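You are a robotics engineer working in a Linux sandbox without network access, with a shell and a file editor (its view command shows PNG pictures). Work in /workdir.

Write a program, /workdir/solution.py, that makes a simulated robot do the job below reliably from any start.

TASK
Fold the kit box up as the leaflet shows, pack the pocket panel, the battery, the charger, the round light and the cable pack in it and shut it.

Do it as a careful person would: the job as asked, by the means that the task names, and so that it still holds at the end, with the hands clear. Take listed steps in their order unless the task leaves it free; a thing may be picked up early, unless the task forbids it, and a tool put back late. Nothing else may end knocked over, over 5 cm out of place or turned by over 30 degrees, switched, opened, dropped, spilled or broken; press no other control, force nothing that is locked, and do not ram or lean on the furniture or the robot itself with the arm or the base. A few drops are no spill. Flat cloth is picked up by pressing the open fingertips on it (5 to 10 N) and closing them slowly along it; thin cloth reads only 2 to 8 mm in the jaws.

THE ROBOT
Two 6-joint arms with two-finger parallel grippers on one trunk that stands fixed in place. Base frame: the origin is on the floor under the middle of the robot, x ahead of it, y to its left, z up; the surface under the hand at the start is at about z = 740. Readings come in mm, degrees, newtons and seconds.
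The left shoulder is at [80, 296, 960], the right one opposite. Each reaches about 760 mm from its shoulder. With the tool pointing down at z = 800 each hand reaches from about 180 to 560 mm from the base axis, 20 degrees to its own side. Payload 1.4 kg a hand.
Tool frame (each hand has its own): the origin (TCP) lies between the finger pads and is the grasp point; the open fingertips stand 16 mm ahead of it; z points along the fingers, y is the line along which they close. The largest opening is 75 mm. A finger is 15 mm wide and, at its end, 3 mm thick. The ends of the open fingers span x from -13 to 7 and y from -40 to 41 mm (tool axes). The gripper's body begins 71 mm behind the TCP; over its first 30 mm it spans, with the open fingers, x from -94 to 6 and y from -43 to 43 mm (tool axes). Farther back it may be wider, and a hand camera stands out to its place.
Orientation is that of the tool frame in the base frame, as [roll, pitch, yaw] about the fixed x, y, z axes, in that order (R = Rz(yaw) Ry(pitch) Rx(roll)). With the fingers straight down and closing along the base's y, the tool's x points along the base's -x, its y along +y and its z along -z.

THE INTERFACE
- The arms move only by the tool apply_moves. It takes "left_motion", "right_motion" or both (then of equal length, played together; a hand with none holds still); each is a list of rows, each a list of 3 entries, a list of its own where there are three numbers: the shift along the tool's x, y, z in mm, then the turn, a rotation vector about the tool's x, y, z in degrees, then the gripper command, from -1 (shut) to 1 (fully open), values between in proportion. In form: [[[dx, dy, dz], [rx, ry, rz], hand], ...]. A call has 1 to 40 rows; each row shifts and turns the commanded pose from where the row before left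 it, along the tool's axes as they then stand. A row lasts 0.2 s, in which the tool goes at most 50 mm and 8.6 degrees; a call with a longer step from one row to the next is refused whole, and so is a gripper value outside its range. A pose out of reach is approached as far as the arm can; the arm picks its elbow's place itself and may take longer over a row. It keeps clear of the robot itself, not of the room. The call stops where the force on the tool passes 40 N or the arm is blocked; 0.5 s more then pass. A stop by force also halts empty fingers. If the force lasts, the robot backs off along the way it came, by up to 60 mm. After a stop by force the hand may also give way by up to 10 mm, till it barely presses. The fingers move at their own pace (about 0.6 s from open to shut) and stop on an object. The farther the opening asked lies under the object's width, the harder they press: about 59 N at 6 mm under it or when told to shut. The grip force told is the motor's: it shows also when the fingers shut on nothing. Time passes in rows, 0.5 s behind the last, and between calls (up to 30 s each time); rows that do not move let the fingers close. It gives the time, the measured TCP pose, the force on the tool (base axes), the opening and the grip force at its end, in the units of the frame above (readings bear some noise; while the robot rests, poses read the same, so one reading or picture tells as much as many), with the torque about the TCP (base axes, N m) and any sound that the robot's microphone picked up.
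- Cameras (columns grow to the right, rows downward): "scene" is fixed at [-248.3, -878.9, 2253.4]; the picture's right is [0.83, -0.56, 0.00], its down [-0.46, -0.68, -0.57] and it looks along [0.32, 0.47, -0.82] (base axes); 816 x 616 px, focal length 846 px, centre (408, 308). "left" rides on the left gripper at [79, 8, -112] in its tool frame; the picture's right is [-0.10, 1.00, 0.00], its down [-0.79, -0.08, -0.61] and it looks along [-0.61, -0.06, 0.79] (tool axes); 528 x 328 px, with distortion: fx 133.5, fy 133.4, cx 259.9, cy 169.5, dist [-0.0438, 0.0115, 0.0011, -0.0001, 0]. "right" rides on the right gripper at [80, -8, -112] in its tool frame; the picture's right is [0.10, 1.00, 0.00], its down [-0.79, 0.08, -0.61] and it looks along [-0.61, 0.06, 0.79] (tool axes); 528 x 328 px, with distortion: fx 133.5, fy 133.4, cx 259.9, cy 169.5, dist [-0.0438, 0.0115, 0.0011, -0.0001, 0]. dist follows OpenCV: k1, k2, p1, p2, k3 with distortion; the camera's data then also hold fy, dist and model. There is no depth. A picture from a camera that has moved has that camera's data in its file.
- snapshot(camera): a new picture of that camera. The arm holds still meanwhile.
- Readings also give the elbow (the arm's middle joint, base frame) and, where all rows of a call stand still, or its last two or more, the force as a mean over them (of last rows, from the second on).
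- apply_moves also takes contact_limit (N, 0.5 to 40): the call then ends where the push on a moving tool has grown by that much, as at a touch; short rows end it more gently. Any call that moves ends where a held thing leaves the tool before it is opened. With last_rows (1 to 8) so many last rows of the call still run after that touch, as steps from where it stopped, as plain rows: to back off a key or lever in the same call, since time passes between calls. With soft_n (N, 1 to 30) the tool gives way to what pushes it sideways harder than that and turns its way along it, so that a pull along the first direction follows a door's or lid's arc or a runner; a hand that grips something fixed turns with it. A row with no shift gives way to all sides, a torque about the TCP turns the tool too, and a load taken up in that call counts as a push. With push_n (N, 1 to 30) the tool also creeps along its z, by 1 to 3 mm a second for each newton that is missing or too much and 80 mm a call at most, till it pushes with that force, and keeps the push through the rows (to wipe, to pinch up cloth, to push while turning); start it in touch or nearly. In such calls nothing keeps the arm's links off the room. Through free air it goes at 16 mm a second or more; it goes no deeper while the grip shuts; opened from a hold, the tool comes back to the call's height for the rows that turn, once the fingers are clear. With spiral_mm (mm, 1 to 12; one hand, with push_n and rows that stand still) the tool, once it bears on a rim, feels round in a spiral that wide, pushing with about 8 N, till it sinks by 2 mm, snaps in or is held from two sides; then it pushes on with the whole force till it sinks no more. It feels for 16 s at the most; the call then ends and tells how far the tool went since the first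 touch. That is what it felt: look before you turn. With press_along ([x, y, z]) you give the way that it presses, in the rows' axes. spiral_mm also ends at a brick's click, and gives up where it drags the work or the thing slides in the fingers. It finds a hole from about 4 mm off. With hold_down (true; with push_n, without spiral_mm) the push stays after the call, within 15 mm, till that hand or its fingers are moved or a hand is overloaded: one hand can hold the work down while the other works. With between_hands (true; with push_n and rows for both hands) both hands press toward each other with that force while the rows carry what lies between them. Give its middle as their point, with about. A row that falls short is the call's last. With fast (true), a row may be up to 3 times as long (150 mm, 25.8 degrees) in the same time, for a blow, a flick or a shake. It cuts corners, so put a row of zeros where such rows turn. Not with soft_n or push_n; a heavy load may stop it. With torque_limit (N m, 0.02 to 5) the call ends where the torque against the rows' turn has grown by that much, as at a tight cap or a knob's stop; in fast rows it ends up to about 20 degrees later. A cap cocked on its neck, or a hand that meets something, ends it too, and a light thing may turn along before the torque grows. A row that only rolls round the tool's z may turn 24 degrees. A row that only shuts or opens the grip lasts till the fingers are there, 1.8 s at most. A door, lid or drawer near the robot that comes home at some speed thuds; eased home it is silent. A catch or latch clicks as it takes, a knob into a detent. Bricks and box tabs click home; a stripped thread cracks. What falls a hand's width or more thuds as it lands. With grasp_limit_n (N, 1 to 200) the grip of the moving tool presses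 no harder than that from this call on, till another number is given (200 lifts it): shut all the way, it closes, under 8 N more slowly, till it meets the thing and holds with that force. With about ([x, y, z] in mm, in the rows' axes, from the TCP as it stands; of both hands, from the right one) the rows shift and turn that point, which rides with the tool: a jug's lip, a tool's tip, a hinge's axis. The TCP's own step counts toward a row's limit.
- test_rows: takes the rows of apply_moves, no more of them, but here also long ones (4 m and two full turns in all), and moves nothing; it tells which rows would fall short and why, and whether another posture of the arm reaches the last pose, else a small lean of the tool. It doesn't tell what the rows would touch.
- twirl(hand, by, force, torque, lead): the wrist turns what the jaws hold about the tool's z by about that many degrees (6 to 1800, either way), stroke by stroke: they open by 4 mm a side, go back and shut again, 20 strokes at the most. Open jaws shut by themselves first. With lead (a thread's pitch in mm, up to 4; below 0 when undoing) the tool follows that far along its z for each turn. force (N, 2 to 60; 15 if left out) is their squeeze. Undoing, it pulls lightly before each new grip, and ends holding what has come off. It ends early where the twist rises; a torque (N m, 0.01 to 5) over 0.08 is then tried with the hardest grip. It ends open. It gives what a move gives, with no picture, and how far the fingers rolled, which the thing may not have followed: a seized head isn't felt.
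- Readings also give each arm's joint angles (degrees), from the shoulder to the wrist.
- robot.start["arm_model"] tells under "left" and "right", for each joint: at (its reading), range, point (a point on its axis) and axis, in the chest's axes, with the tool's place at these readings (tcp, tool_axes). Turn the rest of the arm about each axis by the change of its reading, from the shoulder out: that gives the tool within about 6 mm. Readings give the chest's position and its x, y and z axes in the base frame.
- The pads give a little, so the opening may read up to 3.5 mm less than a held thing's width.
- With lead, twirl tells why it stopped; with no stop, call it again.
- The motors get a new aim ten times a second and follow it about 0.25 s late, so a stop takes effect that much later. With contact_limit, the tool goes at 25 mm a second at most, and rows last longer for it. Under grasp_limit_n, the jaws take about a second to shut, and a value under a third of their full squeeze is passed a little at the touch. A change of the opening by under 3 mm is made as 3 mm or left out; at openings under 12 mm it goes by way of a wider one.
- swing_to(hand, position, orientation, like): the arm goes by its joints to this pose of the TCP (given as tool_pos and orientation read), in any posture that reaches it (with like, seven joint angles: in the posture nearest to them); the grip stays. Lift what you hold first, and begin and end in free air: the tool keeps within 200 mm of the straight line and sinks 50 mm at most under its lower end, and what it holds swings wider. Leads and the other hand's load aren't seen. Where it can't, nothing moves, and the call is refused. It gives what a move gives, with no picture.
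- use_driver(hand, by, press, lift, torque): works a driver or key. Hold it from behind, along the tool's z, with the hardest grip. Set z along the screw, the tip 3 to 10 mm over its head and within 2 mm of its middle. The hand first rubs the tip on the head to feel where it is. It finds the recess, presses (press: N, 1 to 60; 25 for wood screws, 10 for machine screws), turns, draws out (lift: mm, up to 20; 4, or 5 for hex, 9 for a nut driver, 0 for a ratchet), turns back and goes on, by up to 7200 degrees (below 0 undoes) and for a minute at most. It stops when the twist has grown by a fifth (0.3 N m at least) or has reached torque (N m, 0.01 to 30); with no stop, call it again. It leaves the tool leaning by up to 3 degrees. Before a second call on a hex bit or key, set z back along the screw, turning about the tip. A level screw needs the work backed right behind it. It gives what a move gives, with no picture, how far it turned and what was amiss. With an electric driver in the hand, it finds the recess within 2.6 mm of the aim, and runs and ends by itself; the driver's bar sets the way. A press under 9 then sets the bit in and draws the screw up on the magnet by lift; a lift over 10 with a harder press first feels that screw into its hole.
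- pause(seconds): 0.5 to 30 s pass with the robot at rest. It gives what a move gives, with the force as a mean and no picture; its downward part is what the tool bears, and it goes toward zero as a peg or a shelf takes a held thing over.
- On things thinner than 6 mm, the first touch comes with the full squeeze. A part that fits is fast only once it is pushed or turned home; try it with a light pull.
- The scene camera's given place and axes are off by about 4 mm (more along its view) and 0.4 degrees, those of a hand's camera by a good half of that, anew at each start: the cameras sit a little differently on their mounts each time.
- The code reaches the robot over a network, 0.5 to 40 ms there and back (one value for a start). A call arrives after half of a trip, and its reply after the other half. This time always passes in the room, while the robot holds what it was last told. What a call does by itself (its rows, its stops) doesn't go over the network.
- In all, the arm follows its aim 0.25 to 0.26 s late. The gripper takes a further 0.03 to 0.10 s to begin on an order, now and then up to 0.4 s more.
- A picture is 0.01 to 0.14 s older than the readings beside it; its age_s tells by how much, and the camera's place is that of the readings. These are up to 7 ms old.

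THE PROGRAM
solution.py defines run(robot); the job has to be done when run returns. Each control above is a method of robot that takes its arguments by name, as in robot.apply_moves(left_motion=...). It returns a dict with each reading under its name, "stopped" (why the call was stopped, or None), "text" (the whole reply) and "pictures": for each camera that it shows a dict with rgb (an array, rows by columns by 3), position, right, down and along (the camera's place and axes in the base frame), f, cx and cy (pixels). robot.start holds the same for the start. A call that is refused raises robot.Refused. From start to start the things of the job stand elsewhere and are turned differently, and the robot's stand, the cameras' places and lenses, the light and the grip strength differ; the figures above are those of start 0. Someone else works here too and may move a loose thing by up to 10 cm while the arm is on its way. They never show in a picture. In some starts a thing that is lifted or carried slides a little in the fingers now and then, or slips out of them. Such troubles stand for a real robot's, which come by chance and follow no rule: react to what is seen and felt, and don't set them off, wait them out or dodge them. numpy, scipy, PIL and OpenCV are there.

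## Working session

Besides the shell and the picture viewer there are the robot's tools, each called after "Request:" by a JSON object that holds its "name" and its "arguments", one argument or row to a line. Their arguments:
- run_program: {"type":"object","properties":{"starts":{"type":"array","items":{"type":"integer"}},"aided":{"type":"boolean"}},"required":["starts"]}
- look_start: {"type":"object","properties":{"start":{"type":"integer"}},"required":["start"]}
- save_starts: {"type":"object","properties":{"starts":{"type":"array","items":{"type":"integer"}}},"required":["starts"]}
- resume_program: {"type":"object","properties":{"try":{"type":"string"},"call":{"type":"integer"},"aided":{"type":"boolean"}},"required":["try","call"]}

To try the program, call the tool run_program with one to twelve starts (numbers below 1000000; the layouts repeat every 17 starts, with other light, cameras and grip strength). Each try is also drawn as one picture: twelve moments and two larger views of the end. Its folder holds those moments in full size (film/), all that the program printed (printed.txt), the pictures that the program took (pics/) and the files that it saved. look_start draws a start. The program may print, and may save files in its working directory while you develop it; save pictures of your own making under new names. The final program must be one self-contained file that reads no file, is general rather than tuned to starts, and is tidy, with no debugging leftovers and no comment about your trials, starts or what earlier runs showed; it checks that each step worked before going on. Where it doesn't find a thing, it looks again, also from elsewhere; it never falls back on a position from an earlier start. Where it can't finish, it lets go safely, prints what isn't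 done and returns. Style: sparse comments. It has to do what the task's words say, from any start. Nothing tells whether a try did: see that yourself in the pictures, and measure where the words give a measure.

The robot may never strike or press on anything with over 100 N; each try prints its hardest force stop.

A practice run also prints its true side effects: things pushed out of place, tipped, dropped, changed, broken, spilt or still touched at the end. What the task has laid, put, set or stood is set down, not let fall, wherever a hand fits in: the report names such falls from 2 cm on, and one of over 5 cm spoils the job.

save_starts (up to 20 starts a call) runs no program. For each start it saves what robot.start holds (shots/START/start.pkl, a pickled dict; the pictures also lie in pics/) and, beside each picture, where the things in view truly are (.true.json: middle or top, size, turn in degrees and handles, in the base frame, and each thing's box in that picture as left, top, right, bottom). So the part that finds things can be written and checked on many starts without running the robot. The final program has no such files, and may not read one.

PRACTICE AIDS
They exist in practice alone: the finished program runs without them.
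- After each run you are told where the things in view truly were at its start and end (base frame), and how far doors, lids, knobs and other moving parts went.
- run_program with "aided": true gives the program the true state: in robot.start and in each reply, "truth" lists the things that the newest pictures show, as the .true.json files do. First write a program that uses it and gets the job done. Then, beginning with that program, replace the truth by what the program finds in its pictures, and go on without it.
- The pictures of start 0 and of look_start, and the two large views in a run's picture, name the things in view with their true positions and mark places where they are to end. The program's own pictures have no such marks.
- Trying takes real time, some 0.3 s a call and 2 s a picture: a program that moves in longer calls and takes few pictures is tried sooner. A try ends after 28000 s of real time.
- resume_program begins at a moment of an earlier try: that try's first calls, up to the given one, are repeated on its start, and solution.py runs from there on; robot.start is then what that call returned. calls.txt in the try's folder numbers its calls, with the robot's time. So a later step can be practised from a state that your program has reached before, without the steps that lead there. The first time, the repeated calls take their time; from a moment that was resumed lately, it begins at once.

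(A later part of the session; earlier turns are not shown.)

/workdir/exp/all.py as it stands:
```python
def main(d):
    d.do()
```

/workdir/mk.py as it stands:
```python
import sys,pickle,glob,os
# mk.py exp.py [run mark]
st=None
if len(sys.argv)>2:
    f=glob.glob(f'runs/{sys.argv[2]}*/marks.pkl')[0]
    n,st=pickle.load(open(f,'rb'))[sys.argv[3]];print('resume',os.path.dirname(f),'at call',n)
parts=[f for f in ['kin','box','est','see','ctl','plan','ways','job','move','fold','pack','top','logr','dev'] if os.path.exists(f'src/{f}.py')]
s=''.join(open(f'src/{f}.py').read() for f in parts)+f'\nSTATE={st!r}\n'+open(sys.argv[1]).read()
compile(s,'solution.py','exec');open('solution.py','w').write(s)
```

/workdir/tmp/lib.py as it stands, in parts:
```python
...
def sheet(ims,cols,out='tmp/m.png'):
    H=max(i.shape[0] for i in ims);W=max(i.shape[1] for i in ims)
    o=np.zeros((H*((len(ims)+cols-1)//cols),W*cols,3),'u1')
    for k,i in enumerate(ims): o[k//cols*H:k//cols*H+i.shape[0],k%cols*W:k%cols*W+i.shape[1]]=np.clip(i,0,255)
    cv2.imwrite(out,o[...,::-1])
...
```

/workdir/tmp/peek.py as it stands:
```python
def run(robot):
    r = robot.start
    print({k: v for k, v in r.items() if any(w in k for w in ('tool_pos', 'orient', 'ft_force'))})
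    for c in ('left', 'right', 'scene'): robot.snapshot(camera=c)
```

```bash
cd /workdir && cat runs/096_start210/printed.txt && awk '$4!="snapshot"{printf "%s:%s%s ",$1,$2,substr($4,1,1)}' runs/096_start210/calls.txt; ls runs/096_start210/film; python3 mk.py exp/all.py
```

```text
Trying again, as the finger slipped over the edge.
Trying again, as the finger slipped over the edge.
Trying again, as the card is not between the fingers.
Trying again, as the box has moved.
Stopped, as a step keeps failing. Not done: raising the back wall, folding the lid's wings, folding the lid's flap, packing the pocket panel, packing the battery, packing the charger, packing the round light, packing the cable pack, shutting the lid.
1:2.2a 4:4.9a 7:7.5a 10:10.3a 13:13.7a 16:16.5a 19:19.4a 21:54.7a 24:58.1a 25:60.2a 26:62.8a 27:64.5a 28:67.7a 29:69.5a 30:73.0a 31:75.2a 32:75.9a 33:78.5a 34:81.1a 35:82.6a 36:84.2a 37:85.7a 38:87.2a 39:88.8a 40:90.3a 41:92.5a 42:94.8a 45:131.8a 48:134.5a 49:139.5a 50:140.8a 54:155.4a 57:159.0a 58:161.2a 59:163.7a 60:165.5a 61:168.7a 62:170.5a 63:174.1a 64:176.2a 65:177.0a 66:179.5a 67:182.1a 68:183.7a 69:185.2a 70:186.8a 71:188.3a 72:189.9a 73:191.4a 74:194.1a 75:196.5a 78:203.9a 81:207.3a 82:208.7a 83:214.2a 84:217.8p 85:221.3a 86:223.3a 89:234.6a 92:238.1a 93:239.4a 94:246.4a 95:254.9p 96:258.5a 97:260.5a 100:293.4a 103:296.1a 104:302.1a 105:303.4a 109:313.1a 112:316.7a 113:318.0a 114:323.6a 115:327.1p 116:331.1a 117:333.1a 120:365.0a 123:367.9a 124:371.9a 125:373.2a 129:382.9a 132:385.9a 133:387.3a 134:392.9a 135:401.4p 136:405.3a 137:407.3a 140:415.4a 143:418.9a 144:421.1a 145:423.7a 146:425.4a 147:428.6a 148:430.8a 149:434.7a 150:437.5a 151:438.2a 152:442.4a 153:445.3a 154:448.2a 155:451.6a 156:455.8a 157:458.5a 158:460.1a 159:463.2a 160:464.4a 161:469.5a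 162:475.9a 163:478.1a 166:487.6a 169:490.9a 170:493.1a 171:495.6a 172:497.4a 173:500.6a 174:502.7a 175:504.3a 176:507.4a 180:514.3a 183:517.8a 184:519.9a 185:520.7a 186:523.2a 187:525.0a 188:528.2a 189:530.3a 190:531.9a 191:535.7a 195:543.7a 198:547.5a 199:549.6a 200:552.3a 201:554.1a 202:557.2a 203:559.0a 204:562.6a 205:564.5a 206:565.3a 207:567.6a 210:601.0a 213:603.4a 214:607.6a 215:608.9a 219:641.7a 222:645.5a 223:647.6a 224:655.9a 225:659.8a 226:668.3p 227:673.1a 228:675.5a 231:696.8a 234:699.5a 235:705.4a 236:706.8a 240:716.1a 243:719.6a 244:721.2a 245:727.0a 246:728.5a 247:730.1a 248:738.0a 252:758.0a 255:761.1a 256:762.7a 257:768.2a 258:776.8p 259:780.6a 260:782.5a 263:805.6a 266:808.5a 267:812.7a 268:814.0a 272:833.0a 275:835.8a 276:839.8a 277:841.1a 281:861.8a 284:864.7a 285:865.8a 286:869.6a 290:902.0a 293:904.2a 294:910.1a 295:911.5a 299:918.8a 302:921.8a 303:924.4a 304:927.5a 305:931.5a 306:940.0p 307:944.7a 308:947.0a 311:979.6a 314:982.4a 315:985.1a 316:987.1a 317:991.0a 318:999.5p 319:1003.9a 320:1006.3a 323:1038.6a 326:1041.6a 327:1044.3a 328:1046.3a 329:1050.2a 330:1058.8p 331:1063.1a 332:1065.5a 335:1098.2a 338:1101.3a 339:1104.0a 340:1106.0a 341:1110.0a 342:1118.6p 343:1122.9a 344:1125.3a 347:1157.7a 350:1160.8a 351:1163.5a 352:1165.5a 353:1169.5a 354:1178.0p 355:1182.3a 356:1184.7a 359:1213.0a 362:1215.7a 363:1218.5a 364:1220.4a 365:1224.3a 366:1232.9p 367:1237.2a 368:1239.5a 371:1270.5a 374:1273.8a 375:1276.5a 376:1278.5a 377:1282.4a 378:1290.9p 379:1295.3a 380:1297.7a 383:1301.3a 384:1302.5a 00_0s.png
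01_60s.png
02_132s.png
03_164s.png
04_235s.png
05_373s.png
06_508s.png
07_642s.png
08_841s.png
09_980s.png
10_1158s.png
11_1302s.png
```

Request:
{"name": "run_program", "arguments": {
  "starts": [210,221],
  "aided": true
}}

```text
start 210: the program ran to its end; ended at 943 s after 315 calls; force stops 0; side effects: none; picture: runs/097_start210/film.png
truly, at the start (base frame, mm): kit box middle [327.0, -120.0, 741.0], turned -2.0 degrees; pocket panel middle [537.0, -484.0, 748.0], turned -35.0 degrees; kit box inside top [327.0, -119.0, 743.0], turned -2.0 degrees; battery middle [361.0, -492.0, 749.0], turned -75.0 degrees; charger middle [435.0, 366.0, 749.0], turned 145.0 degrees; round light middle [265.0, 299.0, 749.0], turned -45.0 degrees; cable pack middle [332.0, 369.0, 749.0], turned -83.0 degrees; kit box front wall middle [324.0, -238.0, 741.0], turned to -0.0 degrees (shut 90.0, open 0.0); kit box wall top middle [323.0, -268.0, 741.0], turned to -0.0 degrees (shut 90.0, open 0.0); kit box inner wall middle [322.0, -298.0, 741.0], turned to -0.0 degrees (shut 90.0, open 0.0); kit box right front ear middle [452.0, -241.0, 741.0], turned to -0.0 degrees (shut 90.0, open 0.0); kit box lid middle [333.0, 111.0, 741.0], turned to 0.0 degrees (shut 90.0, open 0.0); kit box right side middle [455.0, -124.0, 741.0], turned to 0.0 degrees (shut 90.0, open 0.0); kit box lid flap middle [336.0, 219.0, 741.0], turned to 0.0 degrees (shut 90.0, open 0.0); kit box left front ear middle [196.0, -234.0, 741.0], turned to -0.0 degrees (shut 90.0, open 0.0); kit box left lid wing middle [216.0, 118.0, 741.0], turned to 0.0 degrees (shut 90.0, open 0.0)
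truly, at the end (base frame, mm): kit box middle [452.0, -218.0, 741.0], turned 17.0 degrees; pocket panel middle [537.0, -484.0, 748.0], turned -35.0 degrees; kit box inside top [452.0, -217.0, 743.0], turned 17.0 degrees; battery middle [361.0, -492.0, 749.0], turned -75.0 degrees; charger middle [435.0, 366.0, 749.0], turned 145.0 degrees; round light middle [265.0, 299.0, 749.0], turned -45.0 degrees; cable pack middle [332.0, 369.0, 749.0], turned -83.0 degrees; kit box lid flap middle [358.0, 84.0, 834.0], turned to -2.8 degrees (shut 90.0, open 0.0); kit box left back ear middle [358.0, -158.0, 767.0], turned to 94.3 degrees (shut 90.0, open 0.0); kit box left side middle [356.0, -248.0, 768.0], turned to 91.4 degrees (shut 90.0, open 0.0); kit box left lid wing middle [274.0, -35.0, 777.0], turned to -24.8 degrees (shut 90.0, open 0.0); kit box back wall middle [417.0, -106.0, 742.0], turned to 0.5 degrees (shut 90.0, open 0.0); kit box lid middle [387.0, -8.0, 783.0], turned to 28.1 degrees (shut 90.0, open 0.0); kit box wall top middle [479.0, -303.0, 795.0], turned to 85.6 degrees (shut 90.0, open 0.0); kit box right back ear middle [496.0, -115.0, 768.0], turned to 94.0 degrees (shut 90.0, open 0.0); kit box inner wall middle [478.0, -299.0, 769.0], turned to 93.6 degrees (shut 90.0, open 0.0)
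truly, parts that move: kit box front wall turns from 90 (shut) to 0 (open) degrees: -0 at the start, -0 to 90.5 on the way, 89.5 at the end; kit box wall top turns from 90 (shut) to 0 (open) degrees: -0 at the start, -0 to 98.1 on the way, 85.6 at the end; kit box inner wall turns from 90 (shut) to 0 (open) degrees: -0 at the start, -0 to 109.9 on the way, 93.6 at the end; kit box right front ear turns from 90 (shut) to 0 (open) degrees: -0 at the start, -29.2 to 149.9 on the way, 89.6 at the end; kit box lid turns from 90 (shut) to 0 (open) degrees: 0 at the start, -0.1 to 56.4 on the way, 28.1 at the end; kit box right side turns from 90 (shut) to 0 (open) degrees: 0 at the start, 0 to 147.3 on the way, 90 at the end; kit box lid flap turns from 90 (shut) to 0 (open) degrees: 0 at the start, -20.6 to 37.9 on the way, -2.8 at the end; kit box left front ear turns from 90 (shut) to 0 (open) degrees: -0 at the start, -36.8 to 149.5 on the way, 89.6 at the end

start 221: the program ran to its end; ended at 898 s after 339 calls; force stops 0; side effects: none; picture: runs/097_start221/film.png
truly, at the start (base frame, mm): kit box middle [368.0, 102.0, 741.0], turned 153.0 degrees; pocket panel middle [482.0, -249.0, 748.0], turned -173.0 degrees; kit box inside top [367.0, 101.0, 743.0], turned 153.0 degrees; battery middle [308.0, -423.0, 749.0], turned 58.0 degrees; charger middle [416.0, 481.0, 749.0], turned -90.0 degrees; round light middle [271.0, 492.0, 749.0], turned -163.0 degrees; cable pack middle [471.0, 375.0, 749.0], turned 19.0 degrees; kit box left lid wing middle [365.0, -161.0, 741.0], turned to 0.0 degrees (shut 90.0, open 0.0); kit box lid flap middle [212.0, -200.0, 741.0], turned to 0.0 degrees (shut 90.0, open 0.0); kit box right front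 ear middle [308.0, 265.0, 741.0], turned to -0.0 degrees (shut 90.0, open 0.0); kit box lid middle [262.0, -103.0, 741.0], turned to -0.0 degrees (shut 90.0, open 0.0); kit box left back ear middle [428.0, -61.0, 741.0], turned to 0.0 degrees (shut 90.0, open 0.0); kit box inner wall middle [450.0, 260.0, 741.0], turned to -0.0 degrees (shut 90.0, open 0.0)
truly, at the end (base frame, mm): kit box inside top [368.0, 24.0, 743.0], turned -164.0 degrees; kit box wall top middle [344.0, 111.0, 795.0], turned to 88.3 degrees (shut 90.0, open 0.0); kit box front wall middle [343.0, 114.0, 768.0], turned to 89.5 degrees (shut 90.0, open 0.0); kit box inner wall middle [345.0, 107.0, 769.0], turned to 91.0 degrees (shut 90.0, open 0.0); kit box lid flap middle [346.0, 103.0, 770.0], turned to 86.7 degrees (shut 90.0, open 0.0); kit box right back ear middle [322.0, -79.0, 768.0], turned to 89.5 degrees (shut 90.0, open 0.0); kit box back wall middle [393.0, -63.0, 768.0], turned to 87.7 degrees (shut 90.0, open 0.0); kit box lid middle [369.0, 19.0, 793.0], turned to 93.1 degrees (shut 90.0, open 0.0); kit box left side middle [465.0, 53.0, 768.0], turned to 90.3 degrees (shut 90.0, open 0.0); kit box right lid wing middle [276.0, -4.0, 773.0], turned to 91.5 degrees (shut 90.0, open 0.0); kit box right side middle [270.0, -2.0, 768.0], turned to 89.8 degrees (shut 90.0, open 0.0)
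truly, parts that move: kit box left lid wing turns from 90 (shut) to 0 (open) degrees: 0 at the start, 0 to 156.2 on the way, 89.5 at the end; kit box lid flap turns from 90 (shut) to 0 (open) degrees: 0 at the start, -18.4 to 114.4 on the way, 86.7 at the end; kit box right front ear turns from 90 (shut) to 0 (open) degrees: -0 at the start, -31.3 to 149.6 on the way, 89.6 at the end; kit box lid turns from 90 (shut) to 0 (open) degrees: -0 at the start, -0.1 to 93.1 on the way, 93.1 at the end; kit box left back ear turns from 90 (shut) to 0 (open) degrees: 0 at the start, -29.7 to 159.5 on the way, 89.5 at the end; kit box inner wall turns from 90 (shut) to 0 (open) degrees: -0 at the start, -0 to 109.1 on the way, 91 at the end; kit box right side turns from 90 (shut) to 0 (open) degrees: 0 at the start, 0 to 147.6 on the way, 89.8 at the end; kit box front wall turns from 90 (shut) to 0 (open) degrees: -0 at the start, -0.5 to 90.5 on the way, 89.5 at the end
```

```bash
cd /workdir && sed -E 's/(front|top|inner)=[0-9~-]+ ?//g' runs/097_start210/out.txt | grep -vE " (held|edge|seat|down|hold) " | cut -c1-230 | head -150
```

```text
blank 0.79 328.0 -128.0 -180 0 13 leaflet 0.77 528.0 -12.0 16 pocke 1.12 batte 0.84 charg 0.89 round 0.57 cable 0.92 MARK cal 20
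PLAN side- right [-101.5   70. ] flip 1 lean 0 cost 1.9 [ 0.  1. 30. 60. 30.]
55s look [169, 138] #23 b327,-120,178  | est [ 326.8 -120.7 -181.4] 
80s over [3.5 0.2 1.8] #34 b327,-121,178 rfe=-18 rs=144 F [-6.5  2.3 14.7] w30
95s look [178, 127] #44 b327,-121,178 rfe=-13 rs=86 | est [ 325.3 -122.8 -181.5] side-=84~1 fear-=-14~1 bear-=-12~3
MARK side- 44
PLACE 4 [ 404. -170. -156.]
TOUCH -1 right [-101.5  -45.    27.5]
121s look [127, 142] #47 b327,-121,178 rbe=-13 | est [ 326.  -122.1 -181.6] side-=84~0 fear-=-14~1 bear-=-13~1
128s slid [0.9 1.1 1.9] #49 b402,-167,-156  F [1.9 1.  0.7] w36
129s look [110, 142, 292] #53 b402,-167,-156  | est [ 402.9 -167.5 -156.2] side-=85~0 fear-=-13~1 bear-=-13~0
PLAN side+ right [101.5  70. ] flip -1 lean 0 cost 3.9 [  0.    1.9  30.  -30.    0. ]
140s look [121, 112] #56 b402,-167,-156  | est [ 402.7 -167.8 -156.2] side-=85~0 fear-=-13~0 bear-=-13~0
166s over [-5.5  0.8  3.7] #67 b403,-167,-156 lfe=-22 ls=146 F [ 8.1  2.  18.7] w31
180s look [124, 106] #77 b403,-167,-156 lfe=-18 ls=88 | est [ 403.1 -168.2 -155.6] side+=86~0 fear+=-15~1 bear+=-12~3 side-=85~1 fear-=-13~0 bear-=-13~0
MARK side+ 77
PLAN fear+ right flip -1 lean 0 skew 0 last 150 cost 0.0 [   0.    0.    0.   60. -240.]
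187s look [170, 110] #80 b403,-167,-156 lbe=-17 | est [ 403.  -168.3 -155.7] side+=86~0 fear+=-14~1 bear+=-17~1 side-=85~1 fear-=-13~0 bear-=-13~0
191s astride [0.  0.1 1.6] #82 b403,-167,-156  F [ 0.  -0.2  1.4] w40
197s turned [-1.4  0.1  1.1] 1.9 #83 b403,-167,-156 lfe=150 ls=90 F [-1.8 -1.   4. ] w2
206s look [169, 230] #88 b403,-167,-156 lfe=85 ls=88 | est [ 403.5 -168.2 -155.7] side+=86~1 fear+=87~5 bear+=-17~0 side-=85~1 fear-=-13~0 bear-=-13~0
MARK fear+ 88
PLAN fear- right flip 1 lean 0 skew 15 last 150 cost 2.4 [   2.4    0.     0.   -60.  -180. ]
214s look [181, 233] #91 b403,-167,-156  | est [ 403.  -168.2 -155.6] side+=86~1 fear+=87~5 bear+=-17~0 side-=85~0 fear-=-13~0 bear-=-13~0
218s astride [-2.1  1.3  3.1] #93 b403,-167,-156  F [-0.1  0.   0.6] w40
224s turned [-2.1  0.3  0.3] 1.9 #94 b405,-167,-155 rfe=150 rs=90 F [-4.7  2.  -0.1] w2
233s look [179, 168] #99 b405,-167,-155 rfe=85 rs=87 | est [ 405.2 -168.8 -155.3] side+=86~1 fear+=87~5 bear+=-17~0 side-=85~0 fear-=87~5 bear-=-13~0
MARK fear- 99
PLAN bear+ right flip -1 lean -12 skew 0 last 160 cost 2.3 [   2.3    0.1   15.   -60.  -240. ]
241s look [216, 190] #102 b405,-167,-155  | est [ 404.9 -167.9 -155.2] side+=86~0 fear+=87~5 bear+=-17~0 side-=85~0 fear-=88~2 bear-=-13~0
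245s astride [-0.5  0.1  0.6] #104 b405,-167,-155  F [-0.   0.7  1.9] w40
252s turned [-0.9  0.   0.4] 1.9 #105 b405,-167,-155 lbe=160 ls=90 F [-2.1 -0.  -0.1] w2
266s look [222, 273] #110 b405,-167,-155 lbe=95 ls=88 | est [ 404.8 -167.4 -155.1] side+=87~1 fear+=87~5 bear+=94~5 side-=85~0 fear-=88~1 bear-=-13~0
MARK bear+ 110
PLAN bear- right flip 1 lean 0 skew 0 last 160 cost 4.1 [   0.9    1.    30.   -60.  -240. ]
276s look [167, 190] #113 b405,-167,-155  | est [ 405.1 -167.2 -155.1] side+=87~1 fear+=87~5 bear+=94~5 side-=85~0 fear-=88~1 bear-=-13~0
280s astride [-1.9 -1.4  2.2] #115 b405,-168,-155  F [-2.8 -0.7  0.4] w40
287s turned [ 1.5  1.7 -0.8] 1.9 #116 b405,-168,-155 TILT1 rbe=159 rs=90 F [-4.2 -0.8 -0.5] w2
301s look [149, 164] #121 b405,-168,-155 rbe=94 rs=87 | est [ 404.7 -168.2 -155.2] side+=87~1 fear+=87~5 bear+=94~5 side-=86~0 fear-=87~1 bear-=93~2
MARK bear- 121
PLAN front right [15.  91.5] flip -1 lean 0 cost 3.7 [  2.5   1.   30.    0.  -60. ]
308s look [166, 145] #124 b405,-168,-155  | est [ 404.8 -168.7 -155.3] side+=87~1 fear+=87~2 bear+=94~5 side-=86~0 fear-=87~1 bear-=93~2
338s up [ 1.5  4.  -1.8] #135 b406,-169,-155 FW=90 iw=12 lfe=90 ls=87 wt=18 F [-2.3  4.   0.5] w30
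344s behind #137 b406,-169,-155 FW=44 iw=1 lfe=85 wt=5 F [-2.1  1.2 -1.2] w60
348s roll90 [ 1.7 -0.4 -0. ] #138 b406,-169,-155 FW=90 iw=13 lfe=95 rfe=95 wt=72 F [-1.4  0.4  4.6] w63
350s roll148 [1.4 1.4 2.6] #139 b406,-168,-155 iw=45 lfe=91 ls=90 rfe=92 wt=98 F [1.9 2.  8.1] w29
353s squeezed #140 b406,-168,-156 iw=110 lfe=90 ls=88 rfe=90 wt=70 F [-0.8  0.4  7.5] w9
360s stroked #142 b406,-168,-156 iw=99 wt=81 F [1.2 2.2 9.6] w9 [click]
366s pressed #143 b406,-168,-156 iw=93 wt=86 F [-0.4  0.3 -0.8] w0
368s look [132, 154] #146 b406,-168,-156 rs=89 | est [ 403.7 -168.9 -155.5] side+=89~0 fear+=90~0 bear+=95~5 side-=89~0 fear-=90~0 bear-=93~2
MARK front 146
PLAN flap left [ -50.  -317.7] flip 1 lean 0 cost 0.1 [   0.     0.1   15.   -60.  -200. ]
375s look [132, 178] #149 b406,-168,-156  | est [ 404.  -168.9 -155.6] side+=89~0 fear+=90~0 bear+=94~5 side-=89~0 fear-=90~0 bear-=93~2
398s look [128, 185] #161 b406,-168,-156  | est [ 404.4 -170.1 -155.6] flap=15~1 side+=89~0 fear+=90~0 bear+=93~4 side-=89~0 fear-=90~0 bear-=93~2
MARK flap 161
PLACE 5 [ 278. -210.  180.]
TOUCH -1 right [-101.5  -45.    27.5]
428s look [118, 106] #164 b406,-168,-156  | est [ 404.7 -169.9 -155.5] flap=15~1 side+=89~0 fear+=90~0 bear+=94~1 side-=89~0 fear-=90~0 bear-=93~2
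436s slid [ 0.4 -1.2  1. ] #166 b279,-208,-180  F [-1.6  0.5 -1.2] w36
437s look [85, 99, 116] #170 b279,-208,-180  | est [ 278.7 -209.4  180.4] flap=15~1 side+=89~0 fear+=90~0 bear+=94~1 side-=89~0 fear-=90~0 bear-=93~2
PLAN back left [  0.  -91.5] flip 1 lean 0 cost 5.2 [  0.    4.5  30.  -30.   30. ]
468s look [224, 193] #173 b279,-208,-180  | est [ 278.8 -209.4  180.5] flap=15~0 side+=89~0 fear+=90~0 bear+=94~1 side-=89~0 fear-=90~0 bear-=93~2
485s 100 [-0.7  0.9  1.9] #177 b281,-210,179 BW=14 lf=18 F [ 3.2 -5.8 -1.1] w75
REGAIN [232, 93] [246, 94] [ 284. -207.  176.] [('back', 1), ('lid', 52)]
501s look [246, 94] #182 b286,-206,176 BW=2 lf=16 | est [ 283.7 -207.4  175.8] lid=52~4 flap=16~1 side+=89~0 fear+=89~0 bear+=94~2 side-=89~0 fear-=89~0 bear-=92~2
MARK back 182
PLAN back left [ 30.  -91.5] flip 1 lean 0 cost 3.7 [ 0.   1.3 15.   0.  30. ]
509s look [303, 140] #185 b286,-206,176  | est [ 283.4 -207.6  175.9] back=3~1 lid=48~1 flap=16~1 side+=89~0 fear+=89~0 bear+=94~2 side-=89~0 fear-=89~0 bear-=92~1
521s 100 [-0.3  6.4  3.5] #189 b286,-206,176  F [ 2.  -4.1 -2. ] w75
REGAIN [223, 129] [252, 142] [ 284. -208.  176.] [('back', 4), ('lid', 50), ('flap', 34)]
536s look [252, 142] #194 b286,-206,176  | est [ 284.  -208.1  175.7] back=4~1 lid=50~1 flap=34~1 side+=89~0 fear+=89~0 bear+=94~2 side-=89~0 fear-=89~0 bear-=92~1
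MARK back 194
PLAN back left [ 30.  -91.5] flip 1 lean 0 cost 5.2 [ 1.5  1.1 15.   0.  30. ]
568s look [232, 135] #197 b286,-206,176 l=55 | est [ 284.2 -208.4  175.7] back=4~1 lid=50~1 flap=34~1 side+=89~0 fear+=89~0 bear+=94~2 side-=89~0 fear-=89~0 bear-=92~1
579s 100 [-1.4  6.   3.2] #201 b286,-206,176  F [ 2.6 -4.4 -1.3] w75
regain [252, 132] [237, 127] [ 284. -209.  176.] [('back', 15), ('lid', 35)]
594s look [252, 132] #206 b287,-206,176 BW=10 l=56 | est [ 284.  -208.6  175.8] back=38~3 lid=7~3 flap=49~1 side+=89~0 fear+=89~0 bear+=94~2 side-=89~0 fear-=89~0 bear-=92~1
MARK back 206
PLACE 4 [ 432. -210. -156.]
TOUCH -1 right [-101.5  -45.    27.5]
614s look [0, 91] #209 b287,-206,176 BW=2 | est [ 284.6 -208.7  175.8] back=38~3 lid=7~3 flap=49~1 side+=89~0 fear+=89~0 bear+=94~2 side-=89~0 fear-=89~0 bear-=92~1
622s slid [-1.5  2.5  1.9] #211 b430,-205,-156  F [ 1.9  0.3 -0.6] w36
624s look [0, 69, 187] #215 b430,-205,-156  | est [ 430.4 -207.1 -156.1] back=37~2 lid=8~3 flap=49~2 side+=89~0 fear+=89~0 bear+=92~2 side-=89~0 fear-=89~0 bear-=92~2
PLAN wing+ left flip -1 lean 14 skew 0 last 158 cost 2.4 [ 2.4  0.   0.   0.  60. ]
633s look [116, 109] #218 b430,-205,-156 llw=-31 | est [ 430.2 -207.1 -156.1] back=37~2 lid=8~3 flap=49~2 side+=89~0 fear+=89~0 bear+=92~2 side-=89~0 fear-=89~0 bear-=92~2
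637s astride [-1.6 -0.8  0.3] #220 b430,-205,-156  F [-0.1 -2.4  0.5] w50
643s turned [-1.4  0.9 -0.1] 0.0 #221 b432,-204,-158 llw=-25 l=48 F [-0.6  2.4  0.2] w0
Trying again, as the card is not between the fingers.
route 63.8 [100. -15.  40.] [11  0  0]
regain [218, 207, 135] [216, 203, 135] [ 432. -206. -158.] [('lid', 2)]
653s look [218, 207, 135] #227 b432,-204,-158  | est [ 432.2 -205.8 -157.7] back=27~3 lid=9~3 flap=51~1 side+=89~0 fear+=89~0 bear+=92~4 side-=89~0 fear-=89~0 bear-=92~4
PLACE 2 [ 446. -210. -148.]
TOUCH -1 right [101.5 -45.   27.5]
670s look [0, 49] #230 b432,-204,-158  | est [ 431.9 -206.  -157.8] back=27~2 lid=9~3 flap=51~1 side+=89~0 fear+=89~0 bear+=92~4 side-=89~0 fear-=89~0 bear-=89~2
676s slid [-2.   0.1  0.5] #232 b444,-209,-149 ls=90 F [0.8 0.2 0.6] w36
677s look [0, 60, 175] #236 b444,-209,-149  | est [ 444.1 -210.  -148.4] back=29~2 lid=8~3 flap=51~1 side+=89~0 fear+=89~0 bear+=92~5 side-=89~0 fear-=89~0 bear-=90~2
PLAN wing- left flip -1 lean 14 skew 0 last 158 cost 1.9 [ 1.9  0.   0.   0.  60. ]
684s look [126, 100] #239 b444,-209,-149  | est [ 443.5 -210.1 -148.5] back=29~2 lid=8~3 flap=51~1 side+=89~0 fear+=89~0 bear+=92~5 side-=89~0 fear-=89~0 bear-=90~2
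689s astride [1.8 1.2 0. ] #241 b444,-209,-149  F [ 1.2 -2.7  1.1] w50
694s turned [ 2.2 -8.3 -8.4] 1.9 #242 b444,-209,-148 l=38 lf=-13 rlw=155 F [-0.8  2.6 -1.6] w2
REGAIN [152, 91] [291, 89] [ 443. -212. -149.] [('back', 51), ('lid', -31), ('wing-', 83)]
708s look [291, 89] #247 b443,-209,-148 l=40 lf=-2 rlw=92 | est [ 442.8 -212.5 -148.6] back=51~3 lid=-31~4 flap=49~1 side+=89~0 fear+=89~0 bear+=92~5 side-=89~0 fear-=89~0 bear-=90~2 wing-=83~1
MARK wing- 247
PLACE 3 [ 460. -210. -164.]
TOUCH -1 right [101.5 -45.   27.5]
727s look [0, 54] #250 b443,-209,-148  | est [ 442.7 -211.5 -148.4] back=52~3 lid=-32~4 flap=49~1 side+=89~0 fear+=89~0 bear+=93~5 side-=89~0 fear-=89~0 bear-=90~2 wing-=82~1
734s slid [-1.6 -2.1  0.5] #252 b453,-215,-163 ls=91 F [-0.2 -0.3  0.4] w36
735s look [0, 42, 133] #256 b453,-215,-163 l=41 | est [ 454.2 -216.6 -163.1] back=48~2 lid=-29~3 flap=47~1 side+=89~0 fear+=89~0 bear+=92~5 side-=89~0 fear-=89~0 bear-=90~2 wing-=82~1
PLAN wing- left flip -1 lean 22 skew 0 last 158 cost 4.0 [ 4.  0.  0.  0. 60.]
746s look [93, 113] #259 b453,-215,-163 TILT1  | est [ 453.9 -216.6 -163.2] back=46~1 lid=-24~2 flap=45~1 side+=89~0 fear+=89~0 bear+=93~5 side-=89~0 fear-=89~0 bear-=90~2 wing-=82~1
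750s astride [ 0.8 -0.4 -1.1] #261 b453,-215,-163  F [ 3.4 -2.   0.3] w50
755s turned [ -6.4 -17.6 -14.5] 3.0 #262 b452,-218,-163 l=30 lf=-21 rlw=150 F [-3.3 -8.   4.1] w3
REGAIN [90, 124] [186, 125] [ 452. -219. -162.] [('back', 119), ('lid', 102)]
769s look [186, 125] #267 b452,-218,-163 l=28 lf=-3 rlw=92 | est [ 452.5 -219.2 -162.4] back=119~1 lid=102~1 flap=46~1 side+=89~0 fear+=89~0 bear+=94~5 side-=89~0 fear-=89~0 bear-=90~2 wing-=93~3
MARK wing- 267
Trying again, as the hands find no room.
regain [161, 153, 109] [0, 0, 0] [ 397.  -19. -188.] [('back', 58), ('lid', 74), ('wing+', 45)]
790s look [161, 153, 109] #273 b452,-218,-163 BW=0 | est [ 452.7 -220.2 -162.4] back=119~4 lid=102~4 flap=46~4 side+=89~0 fear+=89~0 bear+=93~6 side-=89~0 fear-=89~0 bear-=90~5 wing-=93~5
Trying again, as the hands find no room.
regain [164, 146, 109] [41, 0, 0] [ 384.  -15. -101.] [('back', 70), ('lid', 73), ('wing+', 11)]
810s look [164, 146, 109] #279 b452,-218,-163  | est [ 452.8 -220.1 -162.5] back=119~6 lid=102~6 flap=46~6 side+=89~0 fear+=89~0 bear+=93~7 side-=89~0 fear-=89~0 bear-=90~6 wing-=93~6
Trying again, as the hands find no room.
regain [164, 151, 108] [0, 108, 0] [ 372.   31. -106.] [('back', 78), ('lid', 79), ('wing+', 25)]
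831s look [164, 151, 108] #285 b452,-218,-163  | est [ 452.7 -220.1 -162.5] back=119~7 lid=102~7 flap=46~7 side+=89~0 fear+=89~0 bear+=92~8 side-=89~0 fear-=89~0 bear-=90~7 wing-=93~8
Trying again, as the hands find no room.
regain [165, 149, 110] [0, 0, 0] [ 398.  -20. -186.] [('back', 54), ('lid', 78), ('wing+', 45)]
850s look [165, 149, 110] #291 b452,-218,-163  | est [ 452.6 -220.2 -162.5] back=119~8 lid=102~8 flap=46~8 side+=89~0 fear+=89~0 bear+=91~9 side-=89~0 fear-=89~0 bear-=90~9 wing-=93~9
Trying again, as the hands find no room.
regain [163, 147, 109] [81, 0, 0] [ 409.  -45. -163.] [('back', 127), ('lid', 46), ('bear+', 84), ('bear-', 79)]
868s look [163, 147, 109] #297 b452,-218,-163  | est [ 452.8 -220.1 -162.5] back=119~8 lid=101~9 flap=46~9 side+=89~0 fear+=89~0 bear+=90~9 side-=89~0 fear-=89~0 bear-=90~9 wing-=93~10
Trying again, as the hands find no room.
regain [167, 153, 107] [84, 0, 0] [ 411.  -44. -163.] [('lid', 54), ('bear-', 79)]
889s look [167, 153, 107] #303 b452,-218,-163  | est [ 452.6 -220.1 -162.5] back=119~8 lid=101~10 flap=46~10 side+=89~0 fear+=89~0 bear+=90~10 side-=89~0 fear-=89~0 bear-=90~10 wing-=93~10
Trying again, as the hands find no room.
regain [163, 149, 107] [142, 0, 0] [ 410.  -46. -163.] [('lid', 29), ('bear-', 78)]
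913s look [163, 149, 107] #309 b452,-218,-163  | est [ 452.6 -220.2 -162.5] back=119~9 lid=101~11 flap=46~11 side+=89~0 fear+=89~0 bear+=89~10 side-=89~0 fear-=89~0 bear-=90~11 wing-=93~11
Trying again, as the hands find no room.
regain [164, 149, 108] [91, 0, 0] [ 408.  -46. -163.] [('lid', 30), ('bear-', 78)]
943s look [164, 149, 108] #315 b452,-218,-163  | est [ 452.5 -220.2 -162.5] back=119~9 lid=100~11 flap=46~12 side+=89~0 fear+=89~0 bear+=88~10 side-=89~0 fear-=89~0 bear-=90~12 wing-=93~12
FAILED a step keeps failing ['do']
real 1249 cpu 445 MB 198
```

```bash
cd /workdir && cp tmp/peek.py solution.py && cat src/plan.py src/box.py && grep -n "162" src/*.py
```

```text
def hand_balls():
    """x, y, z, radius, and the finger that the ball rides on."""
    balls = [(-46, 0, -115, 34, 0), (-44, 0, -166, 43, 0), (84, 0, -118, 24, 0), (45, 0, -120, 15, 0),
             (12, 0, -118, 15, 0)]
    for s in (-1, 1):
        balls += [(0, s, 11, 6, s), (-4, 3 * s, -5, 10, s), (-12, 5 * s, -28, 17, s), (-12, 13 * s, -55, 17, s),
                  (-45, 12 * s, -52, 18, s), (-78, 12 * s, -62, 17, s), (-16, 26 * s, -82, 22, 0),
                  (-74, 26 * s, -82, 22, 0)]
    return np.array(balls, float)


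HAND_BALLS = hand_balls()
RADII = np.r_[HAND_BALLS[:, 3], 42, 45, 38, 38, 38, 38, 45, 43, 43, 43, 43, 48]
FINGER_ENDS = np.r_[HAND_BALLS[:, 2] > -30, np.zeros(12)]
REST = {h: np.array([SIDE[h] * 25, 10, 100, 70, 0, 0.0]) for h in HANDS}
ROUTE_STEPS = 51
Route = namedtuple('Route', 'q balls room cost length')


def told_body(hand, q, opening):
    """Centres of the balls that cover a hand and its arm, as the robot takes them to be."""
    T, points, axes = chain(hand, q)
    local = HAND_BALLS[:, :3] + np.multiply.outer(opening, np.outer(HAND_BALLS[:, 4], EY / 2))
    gripper = local @ np.swapaxes(T[..., :3, :3], -1, -2) + T[..., None, :3, 3]
    motor = points[..., 4:5, :] + 68 * axes[..., 4:5, :]
    forearm = np.linspace(points[..., 3, :], points[..., 2, :], 5, endpoint=False, axis=-2)
    upper_arm = np.linspace(points[..., 2, :], points[..., 1, :], 6, axis=-2)
    return np.concatenate([gripper, motor, forearm, upper_arm], -2)


def body(world, hand, q, opening):
    beyond, foot = world.arm_errors(hand, q)
    return apply(foot, told_body(hand, q + beyond, opening))


def room_between(a, b):
    squares = (a * a).sum(-1)[..., None] + (b * b).sum(-1)[..., None, :] - 2 * a @ np.swapaxes(b, -1, -2)
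    return (np.sqrt(abs(squares)) - RADII[:, None] - RADII).min((-1, -2))


def room_to_trunk(balls):
    plate = np.linalg.norm(np.maximum(abs(balls - (0, 0, 826)) - (162, 433, 31), 0), axis=-1)
    shoulders = np.linalg.norm(abs(balls) - np.clip(balls, (60, 300, 860), (60, 300, 960)), axis=-1) - 63
    return (np.minimum(plate, shoulders) - RADII)[..., :-4].min(-1)


def room_around(balls, points, spare=0):
    """The gap from a body to these points, the table and the robot's trunk. spare: a credit for the fingers' ends."""
    table = np.where(RADII > 12, balls[..., 2] - TABLE + 6, np.inf)
    things = cKDTree(points).query(balls, distance_upper_bound=90)[0] if len(points) else np.inf
    return np.minimum((np.minimum(table, things + spare * FINGER_ENDS) - RADII).min(-1), room_to_trunk(balls))


def shortfall(value, wanted):
    """A cost that reaches 10 where nothing is left of the wanted margin."""
    return 10 * np.square(np.maximum(1 - value / wanted, 0))


def panel_samples(step=10.0):
    samples = {}
    for name, (_, _, _, outline) in PANELS.items():
        low, high = outline.min(0) + 0.5, outline.max(0) - 0.5
        grid = np.meshgrid(*[np.linspace(a, b, int((b - a) / step) + 2) for a, b in zip(low, high)], [CARD / 2])
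        grid = np.stack(grid, -1).reshape(-1, 3)
        samples[name] = grid[inside(outline, grid)]
    return samples


PANEL_SAMPLES = panel_samples()


def card_points(world, without=(), **folds):
    """Points on the card that stands up, with some folds at other angles than now."""
    poses = panel_poses([folds.get(name, world.fold(name)) for name in CREASES])
    points = np.vstack([apply(poses[name], PANEL_SAMPLES[name]) for name in NAMES if name not in without])
    return apply(world.box(), points[points[:, 2] > 9])


def leanings(tilts, roll_step=45, heading_step=30):
    """Tool orientations that lean to all sides by these angles and are rolled all round, and their tilts."""
    leans = [(tilt, heading) for tilt in tilts for heading in (range(0, 360, heading_step) if tilt else (0,))]
    pairs = [(rot(rz(heading) @ EY * tilt) @ rz(roll) @ DOWN, tilt)
             for tilt, heading in leans for roll in range(0, 360, roll_step)]
    return tuple(np.array(column) for column in zip(*pairs))


def hardship(world, hand, stations, points, spare=0):
    """The cost of standing at each station for want of reach, room or table, and the body there."""
    q, command = postures(world, hand, stations)
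    balls = body(world, hand, q, stations.opening)
    margin = np.minimum(slack(q), slack(command))
    margin = np.minimum(margin, room_to_trunk(told_body(hand, command, stations.opening)) - 4)
    room = room_around(balls, points, spare)
    unborne = (stations.place[..., 2] < TABLE + 4.3) & (stations.place[..., 0] < world.table_edge + 12)
    return shortfall(margin, 12) + shortfall(room, 12) + 50 * ((margin < 1) | unborne) + 20 * (room < 3), balls


def detours(hand, a, b):
    """Corners of joint paths from a to b: straight, lifted, and by way of places all over the table."""
    def lifted(q):
        higher = ik(hand, frame(None, np.outer(np.linspace(0, 80, 5), EZ)) @ fk(hand, q))
        return higher[max(np.flatnonzero(slack(higher) > 3), default=0)]

    yaw, reach, height = np.mgrid[-75:76:15, 250:501:80, 90:291:100].reshape(3, -1)
    places = rz(yaw)[..., 0] * reach[:, None] + np.outer(TABLE + height, EZ) + (60, 300 * SIDE[hand], 0)
    vias = ik(hand, frame(rz(yaw) @ ry((height - 70) / 7) @ DOWN, places))
    vias = np.vstack([vias[slack(vias) > 3], REST[hand]])
    vias[:, 5] = (a[5] + b[5]) / 2
    c, d = lifted(a), lifted(b)
    hoists = [(0, -up, bend, 0, 0, 0) for up, bend in ((0, 0), (10, 0), (20, 0), (28, 0), (30, 25))]
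    return ([(a, *via, b) for via in [[], *vias[:, None]]] + [(a, c, via, d, b) for via in vias]
            + [(a, c, c + i, d + j, d, b) for i, j in product(hoists, hoists) if min(slack(c + i), slack(d + j)) > 0])


def rate_routes(world, hand, opening, points, load, corner_lists):
    paths, lengths = [], []
    for corners in corner_lists:
        way = np.r_[0, np.cumsum(abs(np.diff(corners, axis=0) * (2, 2, 2, 1, 1, 1)).max(1) + 1e-3)]
        paths.append(interp1d(way, corners, axis=0)(np.linspace(0, way[-1], ROUTE_STEPS)))
        lengths.append(way[-1] / 300)
    q, length = np.array(paths), np.array(lengths)
    balls = body(world, hand, q, opening)
    room = np.minimum(room_around(balls, points), (balls[..., 2] - RADII).min(-1) - TABLE)
    cost = shortfall(slack(q), 4).mean(1)
    if load is not None:
        T = world.tool(hand, q)
        carried = load @ np.swapaxes(T[..., :3, :3], -1, -2) + T[..., None, :3, 3]
        height = carried[..., 2].min(-1) - TABLE
        room = np.min([room, height, cKDTree(points).query(carried, distance_upper_bound=60)[0].min(-1) - 5], 0)
        cost += height.max(1) / 150
    cost += shortfall(room, 25).mean(1) * length * 3 + shortfall(room, 10).max(1)
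    return list(map(Route, q, balls, room, cost, length))


def route_options(world, hand, start, goal, opening, points, load):
    """The best few paths of one arm; where all are tight, they are bent at random for more room."""
    rate, chance = partial(rate_routes, world, hand, opening, points, load), np.random.default_rng(0)
    routes = rate(detours(hand, start, goal))
    for spread in np.geomspace(14, 2, 16):
        routes.sort(key=lambda route: route.cost + route.length)
        if routes[0].cost < 2:
            break
        corners = np.repeat([route.q[::10] for route in routes[:5]], 12, 0)
        bends = chance.normal(size=(60, 1, 6)) * (chance.random((60, 4, 1)) < 0.6) + chance.normal(size=(60, 4, 6)) / 3
        corners[:, 1:-1] += bends * spread * (0.7, 0.7, 1, 1.5, 1.5, 2.5)
        routes += rate(corners)
    outward = sorted(routes, key=lambda route: route.cost + route.length - SIDE[hand] * route.balls[25, 0, 1] / 100)
    return sorted(routes, key=lambda route: route.cost + route.length)[:3] + outward[:2]


def find_routes(world, starts, goals, openings, points, loads):
    """Joint paths for both arms that keep clear of the points and of each other, and the room along them."""
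    options = [route_options(world, h, starts[h], goals.get(h, starts[h]), openings[h], points, loads.get(h))
               for h in HANDS]
    steps = np.arange(ROUTE_STEPS)
    early, late = np.r_[steps, 0 * steps + steps[-1]], np.r_[0 * steps, steps]
    plans = []
    for a, b, (i, j) in product(*options, ((steps, steps), (early, late), (late, early))):
        length = max(a.length, b.length) + min(a.length, b.length) * (0.3 if i is j else 1)
        room = room_between(a.balls[i], b.balls[j])
        cost = a.cost + b.cost + length + shortfall(room.min(), 35)
        plans.append((cost, (room, a.room[i], b.room[j]), a.q[i], b.q[j]))
    _, rooms, *routes = min(plans, key=lambda plan: plan[0])
    if _ > 6: print('route', round(_, 1), np.min(rooms, 1).round(), np.argmin(rooms, 1))  # DEV
    return {h: q for h, q in zip(HANDS, routes) if h in goals or np.ptp(q, axis=0).max() > 1}, np.min(rooms, 0)


# The blank, in its own frame: x across, y toward the front wall, z up from the table.
CARD = 3.0


def both_halves(half):
    return half + [(-x, y) for x, y in half[::-1]]


def blank_panels():
    """name: (parent, point on the crease, axis of folding, outline)."""
    panels = {
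        'base': (None, None, None, both_halves([(101.5, -91.5), (101.5, 91.5)])),
        'front': ('base', (0, 91.5), EX, both_halves([(102.8, 91.5), (102.8, 144.5)])),
        'top': ('front', (0, 144.5), EX, both_halves([(99, 144.5), (98.8, 151.5)])),
        'inner': ('top', (0, 151.5), EX, both_halves(
            [(98.8, 151.5), (96.2, 203), (73.5, 203), (73, 206), (40, 206), (39.5, 203)])),
        'back': ('base', (0, -91.5), -EX, both_halves([(101.5, -144.5), (101.5, -91.5)])),
        'lid': ('back', (0, -144.5), -EX, both_halves([(97, -317.7), (97, -144.5)])),
        'flap': ('lid', (0, -317.7), -EX, both_halves([(80.4, -363.2), (92.8, -317.7)])),
    }
    for s, tag in ((1, '+'), (-1, '-')):
        def put(name, parent, point, axis, outline):
            panels[name + tag] = (parent, (s * point[0], point[1]), axis, [(s * x, y) for x, y in outline])
        put('side', 'base', (101.5, 0), -s * EY, [(101.5, -88.3), (154.6, -88.3), (154.6, 88.3), (101.5, 88.3)])
        for e, name in ((1, 'fear'), (-1, 'bear')):
            ear = [(105.5, 88.3), (152.8, 88.3), (152.8, 129), (142.7, 148.5), (105.5, 148.5)]
            put(name, 'side' + tag, (128, e * 88.3), e * EX, [(x, e * y) for x, y in ear])
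        put('wing', 'lid', (97, -230), -s * EY, [(97, -311.5), (142.4, -294.4), (142.4, -201), (130, -176.3),
                                                 (113.8, -157.6), (97, -151)])
    for name, (parent, point, axis, outline) in panels.items():
        outline = np.array(outline, float)
        if cv2.contourArea(outline.astype('f4'), True) < 0:
            outline = outline[::-1]
        panels[name] = (parent, point and np.array([*point, CARD / 2]), axis, outline)
    return panels


PANELS = blank_panels()
NAMES = list(PANELS)
CREASES = NAMES[1:]


def panel_poses(angles):
    poses = {'base': np.eye(4)}
    for name, angle in zip(CREASES, angles):
        parent, point, axis, _ = PANELS[name]
        R = rot(axis * angle)
        poses[name] = poses[parent] @ frame(R, point - R @ point)
    return poses


def posed(**angles):
    return panel_poses([angles.get(name, 0) for name in CREASES])


def outline_samples(step=4.0):
    points, normals, owner = [], [], []
    for k, name in enumerate(NAMES):
        outline = PANELS[name][3]
        for a, b in zip(outline, np.roll(outline, -1, 0)):
            length = np.linalg.norm(b - a)
            d = (b - a) / length
            if length > 12:
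                for t in np.linspace(4, length - 4, int((length - 8) / step) + 1):
                    points.append([*(a + d * t), 0])
                    normals.append([d[1], -d[0], 0])
                    owner.append(k)
    return np.array(points), np.array(normals), np.array(owner)


EDGE_POINTS, EDGE_NORMALS, EDGE_OWNER = outline_samples()
RIMS = {name: np.insert(np.vstack(np.linspace(outline, np.roll(outline, -1, 0), 10, False, axis=1)), 2, CARD / 2, 1)
        for name, (*_, outline) in PANELS.items()}


def inside(outline, p):
    a, b = outline, np.roll(outline, -1, 0)
    x, y = p[:, :1], p[:, 1:2]
    crossing = (a[:, 1] > y) != (b[:, 1] > y)
    at = a[:, 0] + (y - a[:, 1]) * (b[:, 0] - a[:, 0]) / (b[:, 1] - a[:, 1] + 1e-9)
    return (crossing & (x < at)).sum(1) % 2 == 1


def cast(poses, rays):
    """For rays from the origin of the poses' frame: the first panel that each meets (-1: none), and how far."""
    which, far = np.full(len(rays), -1), np.full(len(rays), np.inf)
    for k, T in enumerate(poses):
        origin, d = inv(T)[:3, 3], rays @ T[:3, :3]
        for z in (0, CARD):
            t = (z - origin[2]) / (d[:, 2] + 1e-12)
            hit = (t > 0) & (t < far)
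            hit[hit] = inside(PANELS[NAMES[k]][3], origin + d[hit] * t[hit, None])
            which[hit], far[hit] = k, t[hit]
    return which, far
src/move.py:90:            to_trunk = (points[rim[:, 2] > 40, 0] - 162).min(initial=20)
src/plan.py:44:    plate = np.linalg.norm(np.maximum(abs(balls - (0, 0, 826)) - (162, 433, 31), 0), axis=-1)
```

Request:
{"name": "resume_program", "arguments": {
  "try": "097_start210",
  "call": 177,
  "aided": true
}}

```text
start 210: the program ran to its end; ended at 486 s after 3 calls; force stops 0; side effects: kb box is still touched; kb box flap is still touched; kb box left dust is still touched; picture: runs/098_start210/film.png
truly, at the start (base frame, mm): kit box middle [327.0, -120.0, 741.0], turned -2.0 degrees; pocket panel middle [537.0, -484.0, 748.0], turned -35.0 degrees; kit box inside top [327.0, -119.0, 743.0], turned -2.0 degrees; battery middle [361.0, -492.0, 749.0], turned -75.0 degrees; charger middle [435.0, 366.0, 749.0], turned 145.0 degrees; round light middle [265.0, 299.0, 749.0], turned -45.0 degrees; cable pack middle [332.0, 369.0, 749.0], turned -83.0 degrees; kit box front wall middle [324.0, -238.0, 741.0], turned to -0.0 degrees (shut 90.0, open 0.0); kit box wall top middle [323.0, -268.0, 741.0], turned to -0.0 degrees (shut 90.0, open 0.0); kit box inner wall middle [322.0, -298.0, 741.0], turned to -0.0 degrees (shut 90.0, open 0.0); kit box right front ear middle [452.0, -241.0, 741.0], turned to -0.0 degrees (shut 90.0, open 0.0); kit box lid middle [333.0, 111.0, 741.0], turned to 0.0 degrees (shut 90.0, open 0.0); kit box right side middle [455.0, -124.0, 741.0], turned to 0.0 degrees (shut 90.0, open 0.0); kit box lid flap middle [336.0, 219.0, 741.0], turned to 0.0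 degrees (shut 90.0, open 0.0); kit box left front ear middle [196.0, -234.0, 741.0], turned to -0.0 degrees (shut 90.0, open 0.0); kit box left lid wing middle [216.0, 118.0, 741.0], turned to 0.0 degrees (shut 90.0, open 0.0)
truly, at the end (base frame, mm): kit box middle [281.0, -210.0, 741.0], turned -1.0 degrees; pocket panel middle [537.0, -484.0, 748.0], turned -35.0 degrees; kit box inside top [281.0, -208.0, 743.0], turned -1.0 degrees; battery middle [361.0, -492.0, 749.0], turned -75.0 degrees; charger middle [435.0, 366.0, 749.0], turned 145.0 degrees; kit box lid flap middle [281.0, -157.0, 927.0], turned to 17.9 degrees (shut 90.0, open 0.0); kit box inner wall middle [279.0, -294.0, 769.0], turned to 93.4 degrees (shut 90.0, open 0.0); kit box front wall middle [279.0, -302.0, 768.0], turned to 89.5 degrees (shut 90.0, open 0.0); kit box wall top middle [279.0, -298.0, 795.0], turned to 85.8 degrees (shut 90.0, open 0.0); kit box right side middle [382.0, -211.0, 768.0], turned to 90.2 degrees (shut 90.0, open 0.0); kit box left front ear middle [207.0, -297.0, 769.0], turned to 89.6 degrees (shut 90.0, open 0.0); kit box right back ear middle [354.0, -125.0, 768.0], turned to 94.3 degrees (shut 90.0, open 0.0); kit box left side middle [179.0, -208.0, 768.0], turned to 89.0 degrees (shut 90.0, open 0.0); kit box back wall middle [282.0, -92.0, 748.0], turned to 14.3 degrees (shut 90.0, open 0.0); kit box left back ear middle [209.0, -123.0, 768.0], turned to 94.7 degrees (shut 90.0, open 0.0); kit box lid middle [282.0, -104.0, 833.0], turned to 101.3 degrees (shut 90.0, open 0.0)
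truly, parts that move: kit box front wall turns from 90 (shut) to 0 (open) degrees: -0 at the start, -0 to 90.5 on the way, 89.5 at the end; kit box wall top turns from 90 (shut) to 0 (open) degrees: -0 at the start, -0 to 98.1 on the way, 85.8 at the end; kit box inner wall turns from 90 (shut) to 0 (open) degrees: -0 at the start, -0 to 109.9 on the way, 93.4 at the end; kit box right front ear turns from 90 (shut) to 0 (open) degrees: -0 at the start, -29.2 to 149.9 on the way, 89.6 at the end; kit box lid turns from 90 (shut) to 0 (open) degrees: 0 at the start, -0.1 to 101.3 on the way, 101.3 at the end; kit box right side turns from 90 (shut) to 0 (open) degrees: 0 at the start, 0 to 147.3 on the way, 90.2 at the end; kit box lid flap turns from 90 (shut) to 0 (open) degrees: 0 at the start, 0 to 37.9 on the way, 17.9 at the end; kit box left front ear turns from 90 (shut) to 0 (open) degrees: -0 at the start, -36.8 to 149.5 on the way, 89.6 at the end
{'left_tool_pos': [279.5, -191.1, 977.9], 'left_orientation': [-146.8, -0.2, 179.4], 'left_ft_force': [-2.6, 5.1, -1.2], 'right_tool_pos': [308.7, -249.6, 753.6], 'right_orientation': [161.2, 19.1, -136.1], 'right_ft_force': [1.3, -1.9, 26.2]}
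```

```bash
cd /workdir && ls runs/098_start210/pics && python3 - <<'E'
exec(open('tmp/lib.py').read())
fs=sorted(glob.glob('runs/098_start210/pics/*.png'))[-3:]
ims=[cv2.imread(f)[...,::-1] for f in fs]
ims=[cv2.resize(i,None,fx=1.5,fy=1.5) if i.shape[1]<600 else cv2.resize(i[120:400,250:650],None,fx=1.9,fy=1.75) for i in ims]
sheet(ims,2)
E
```

```text
211_left.json
211_left.png
212_right.json
212_right.png
213_scene.json
213_scene.png
```

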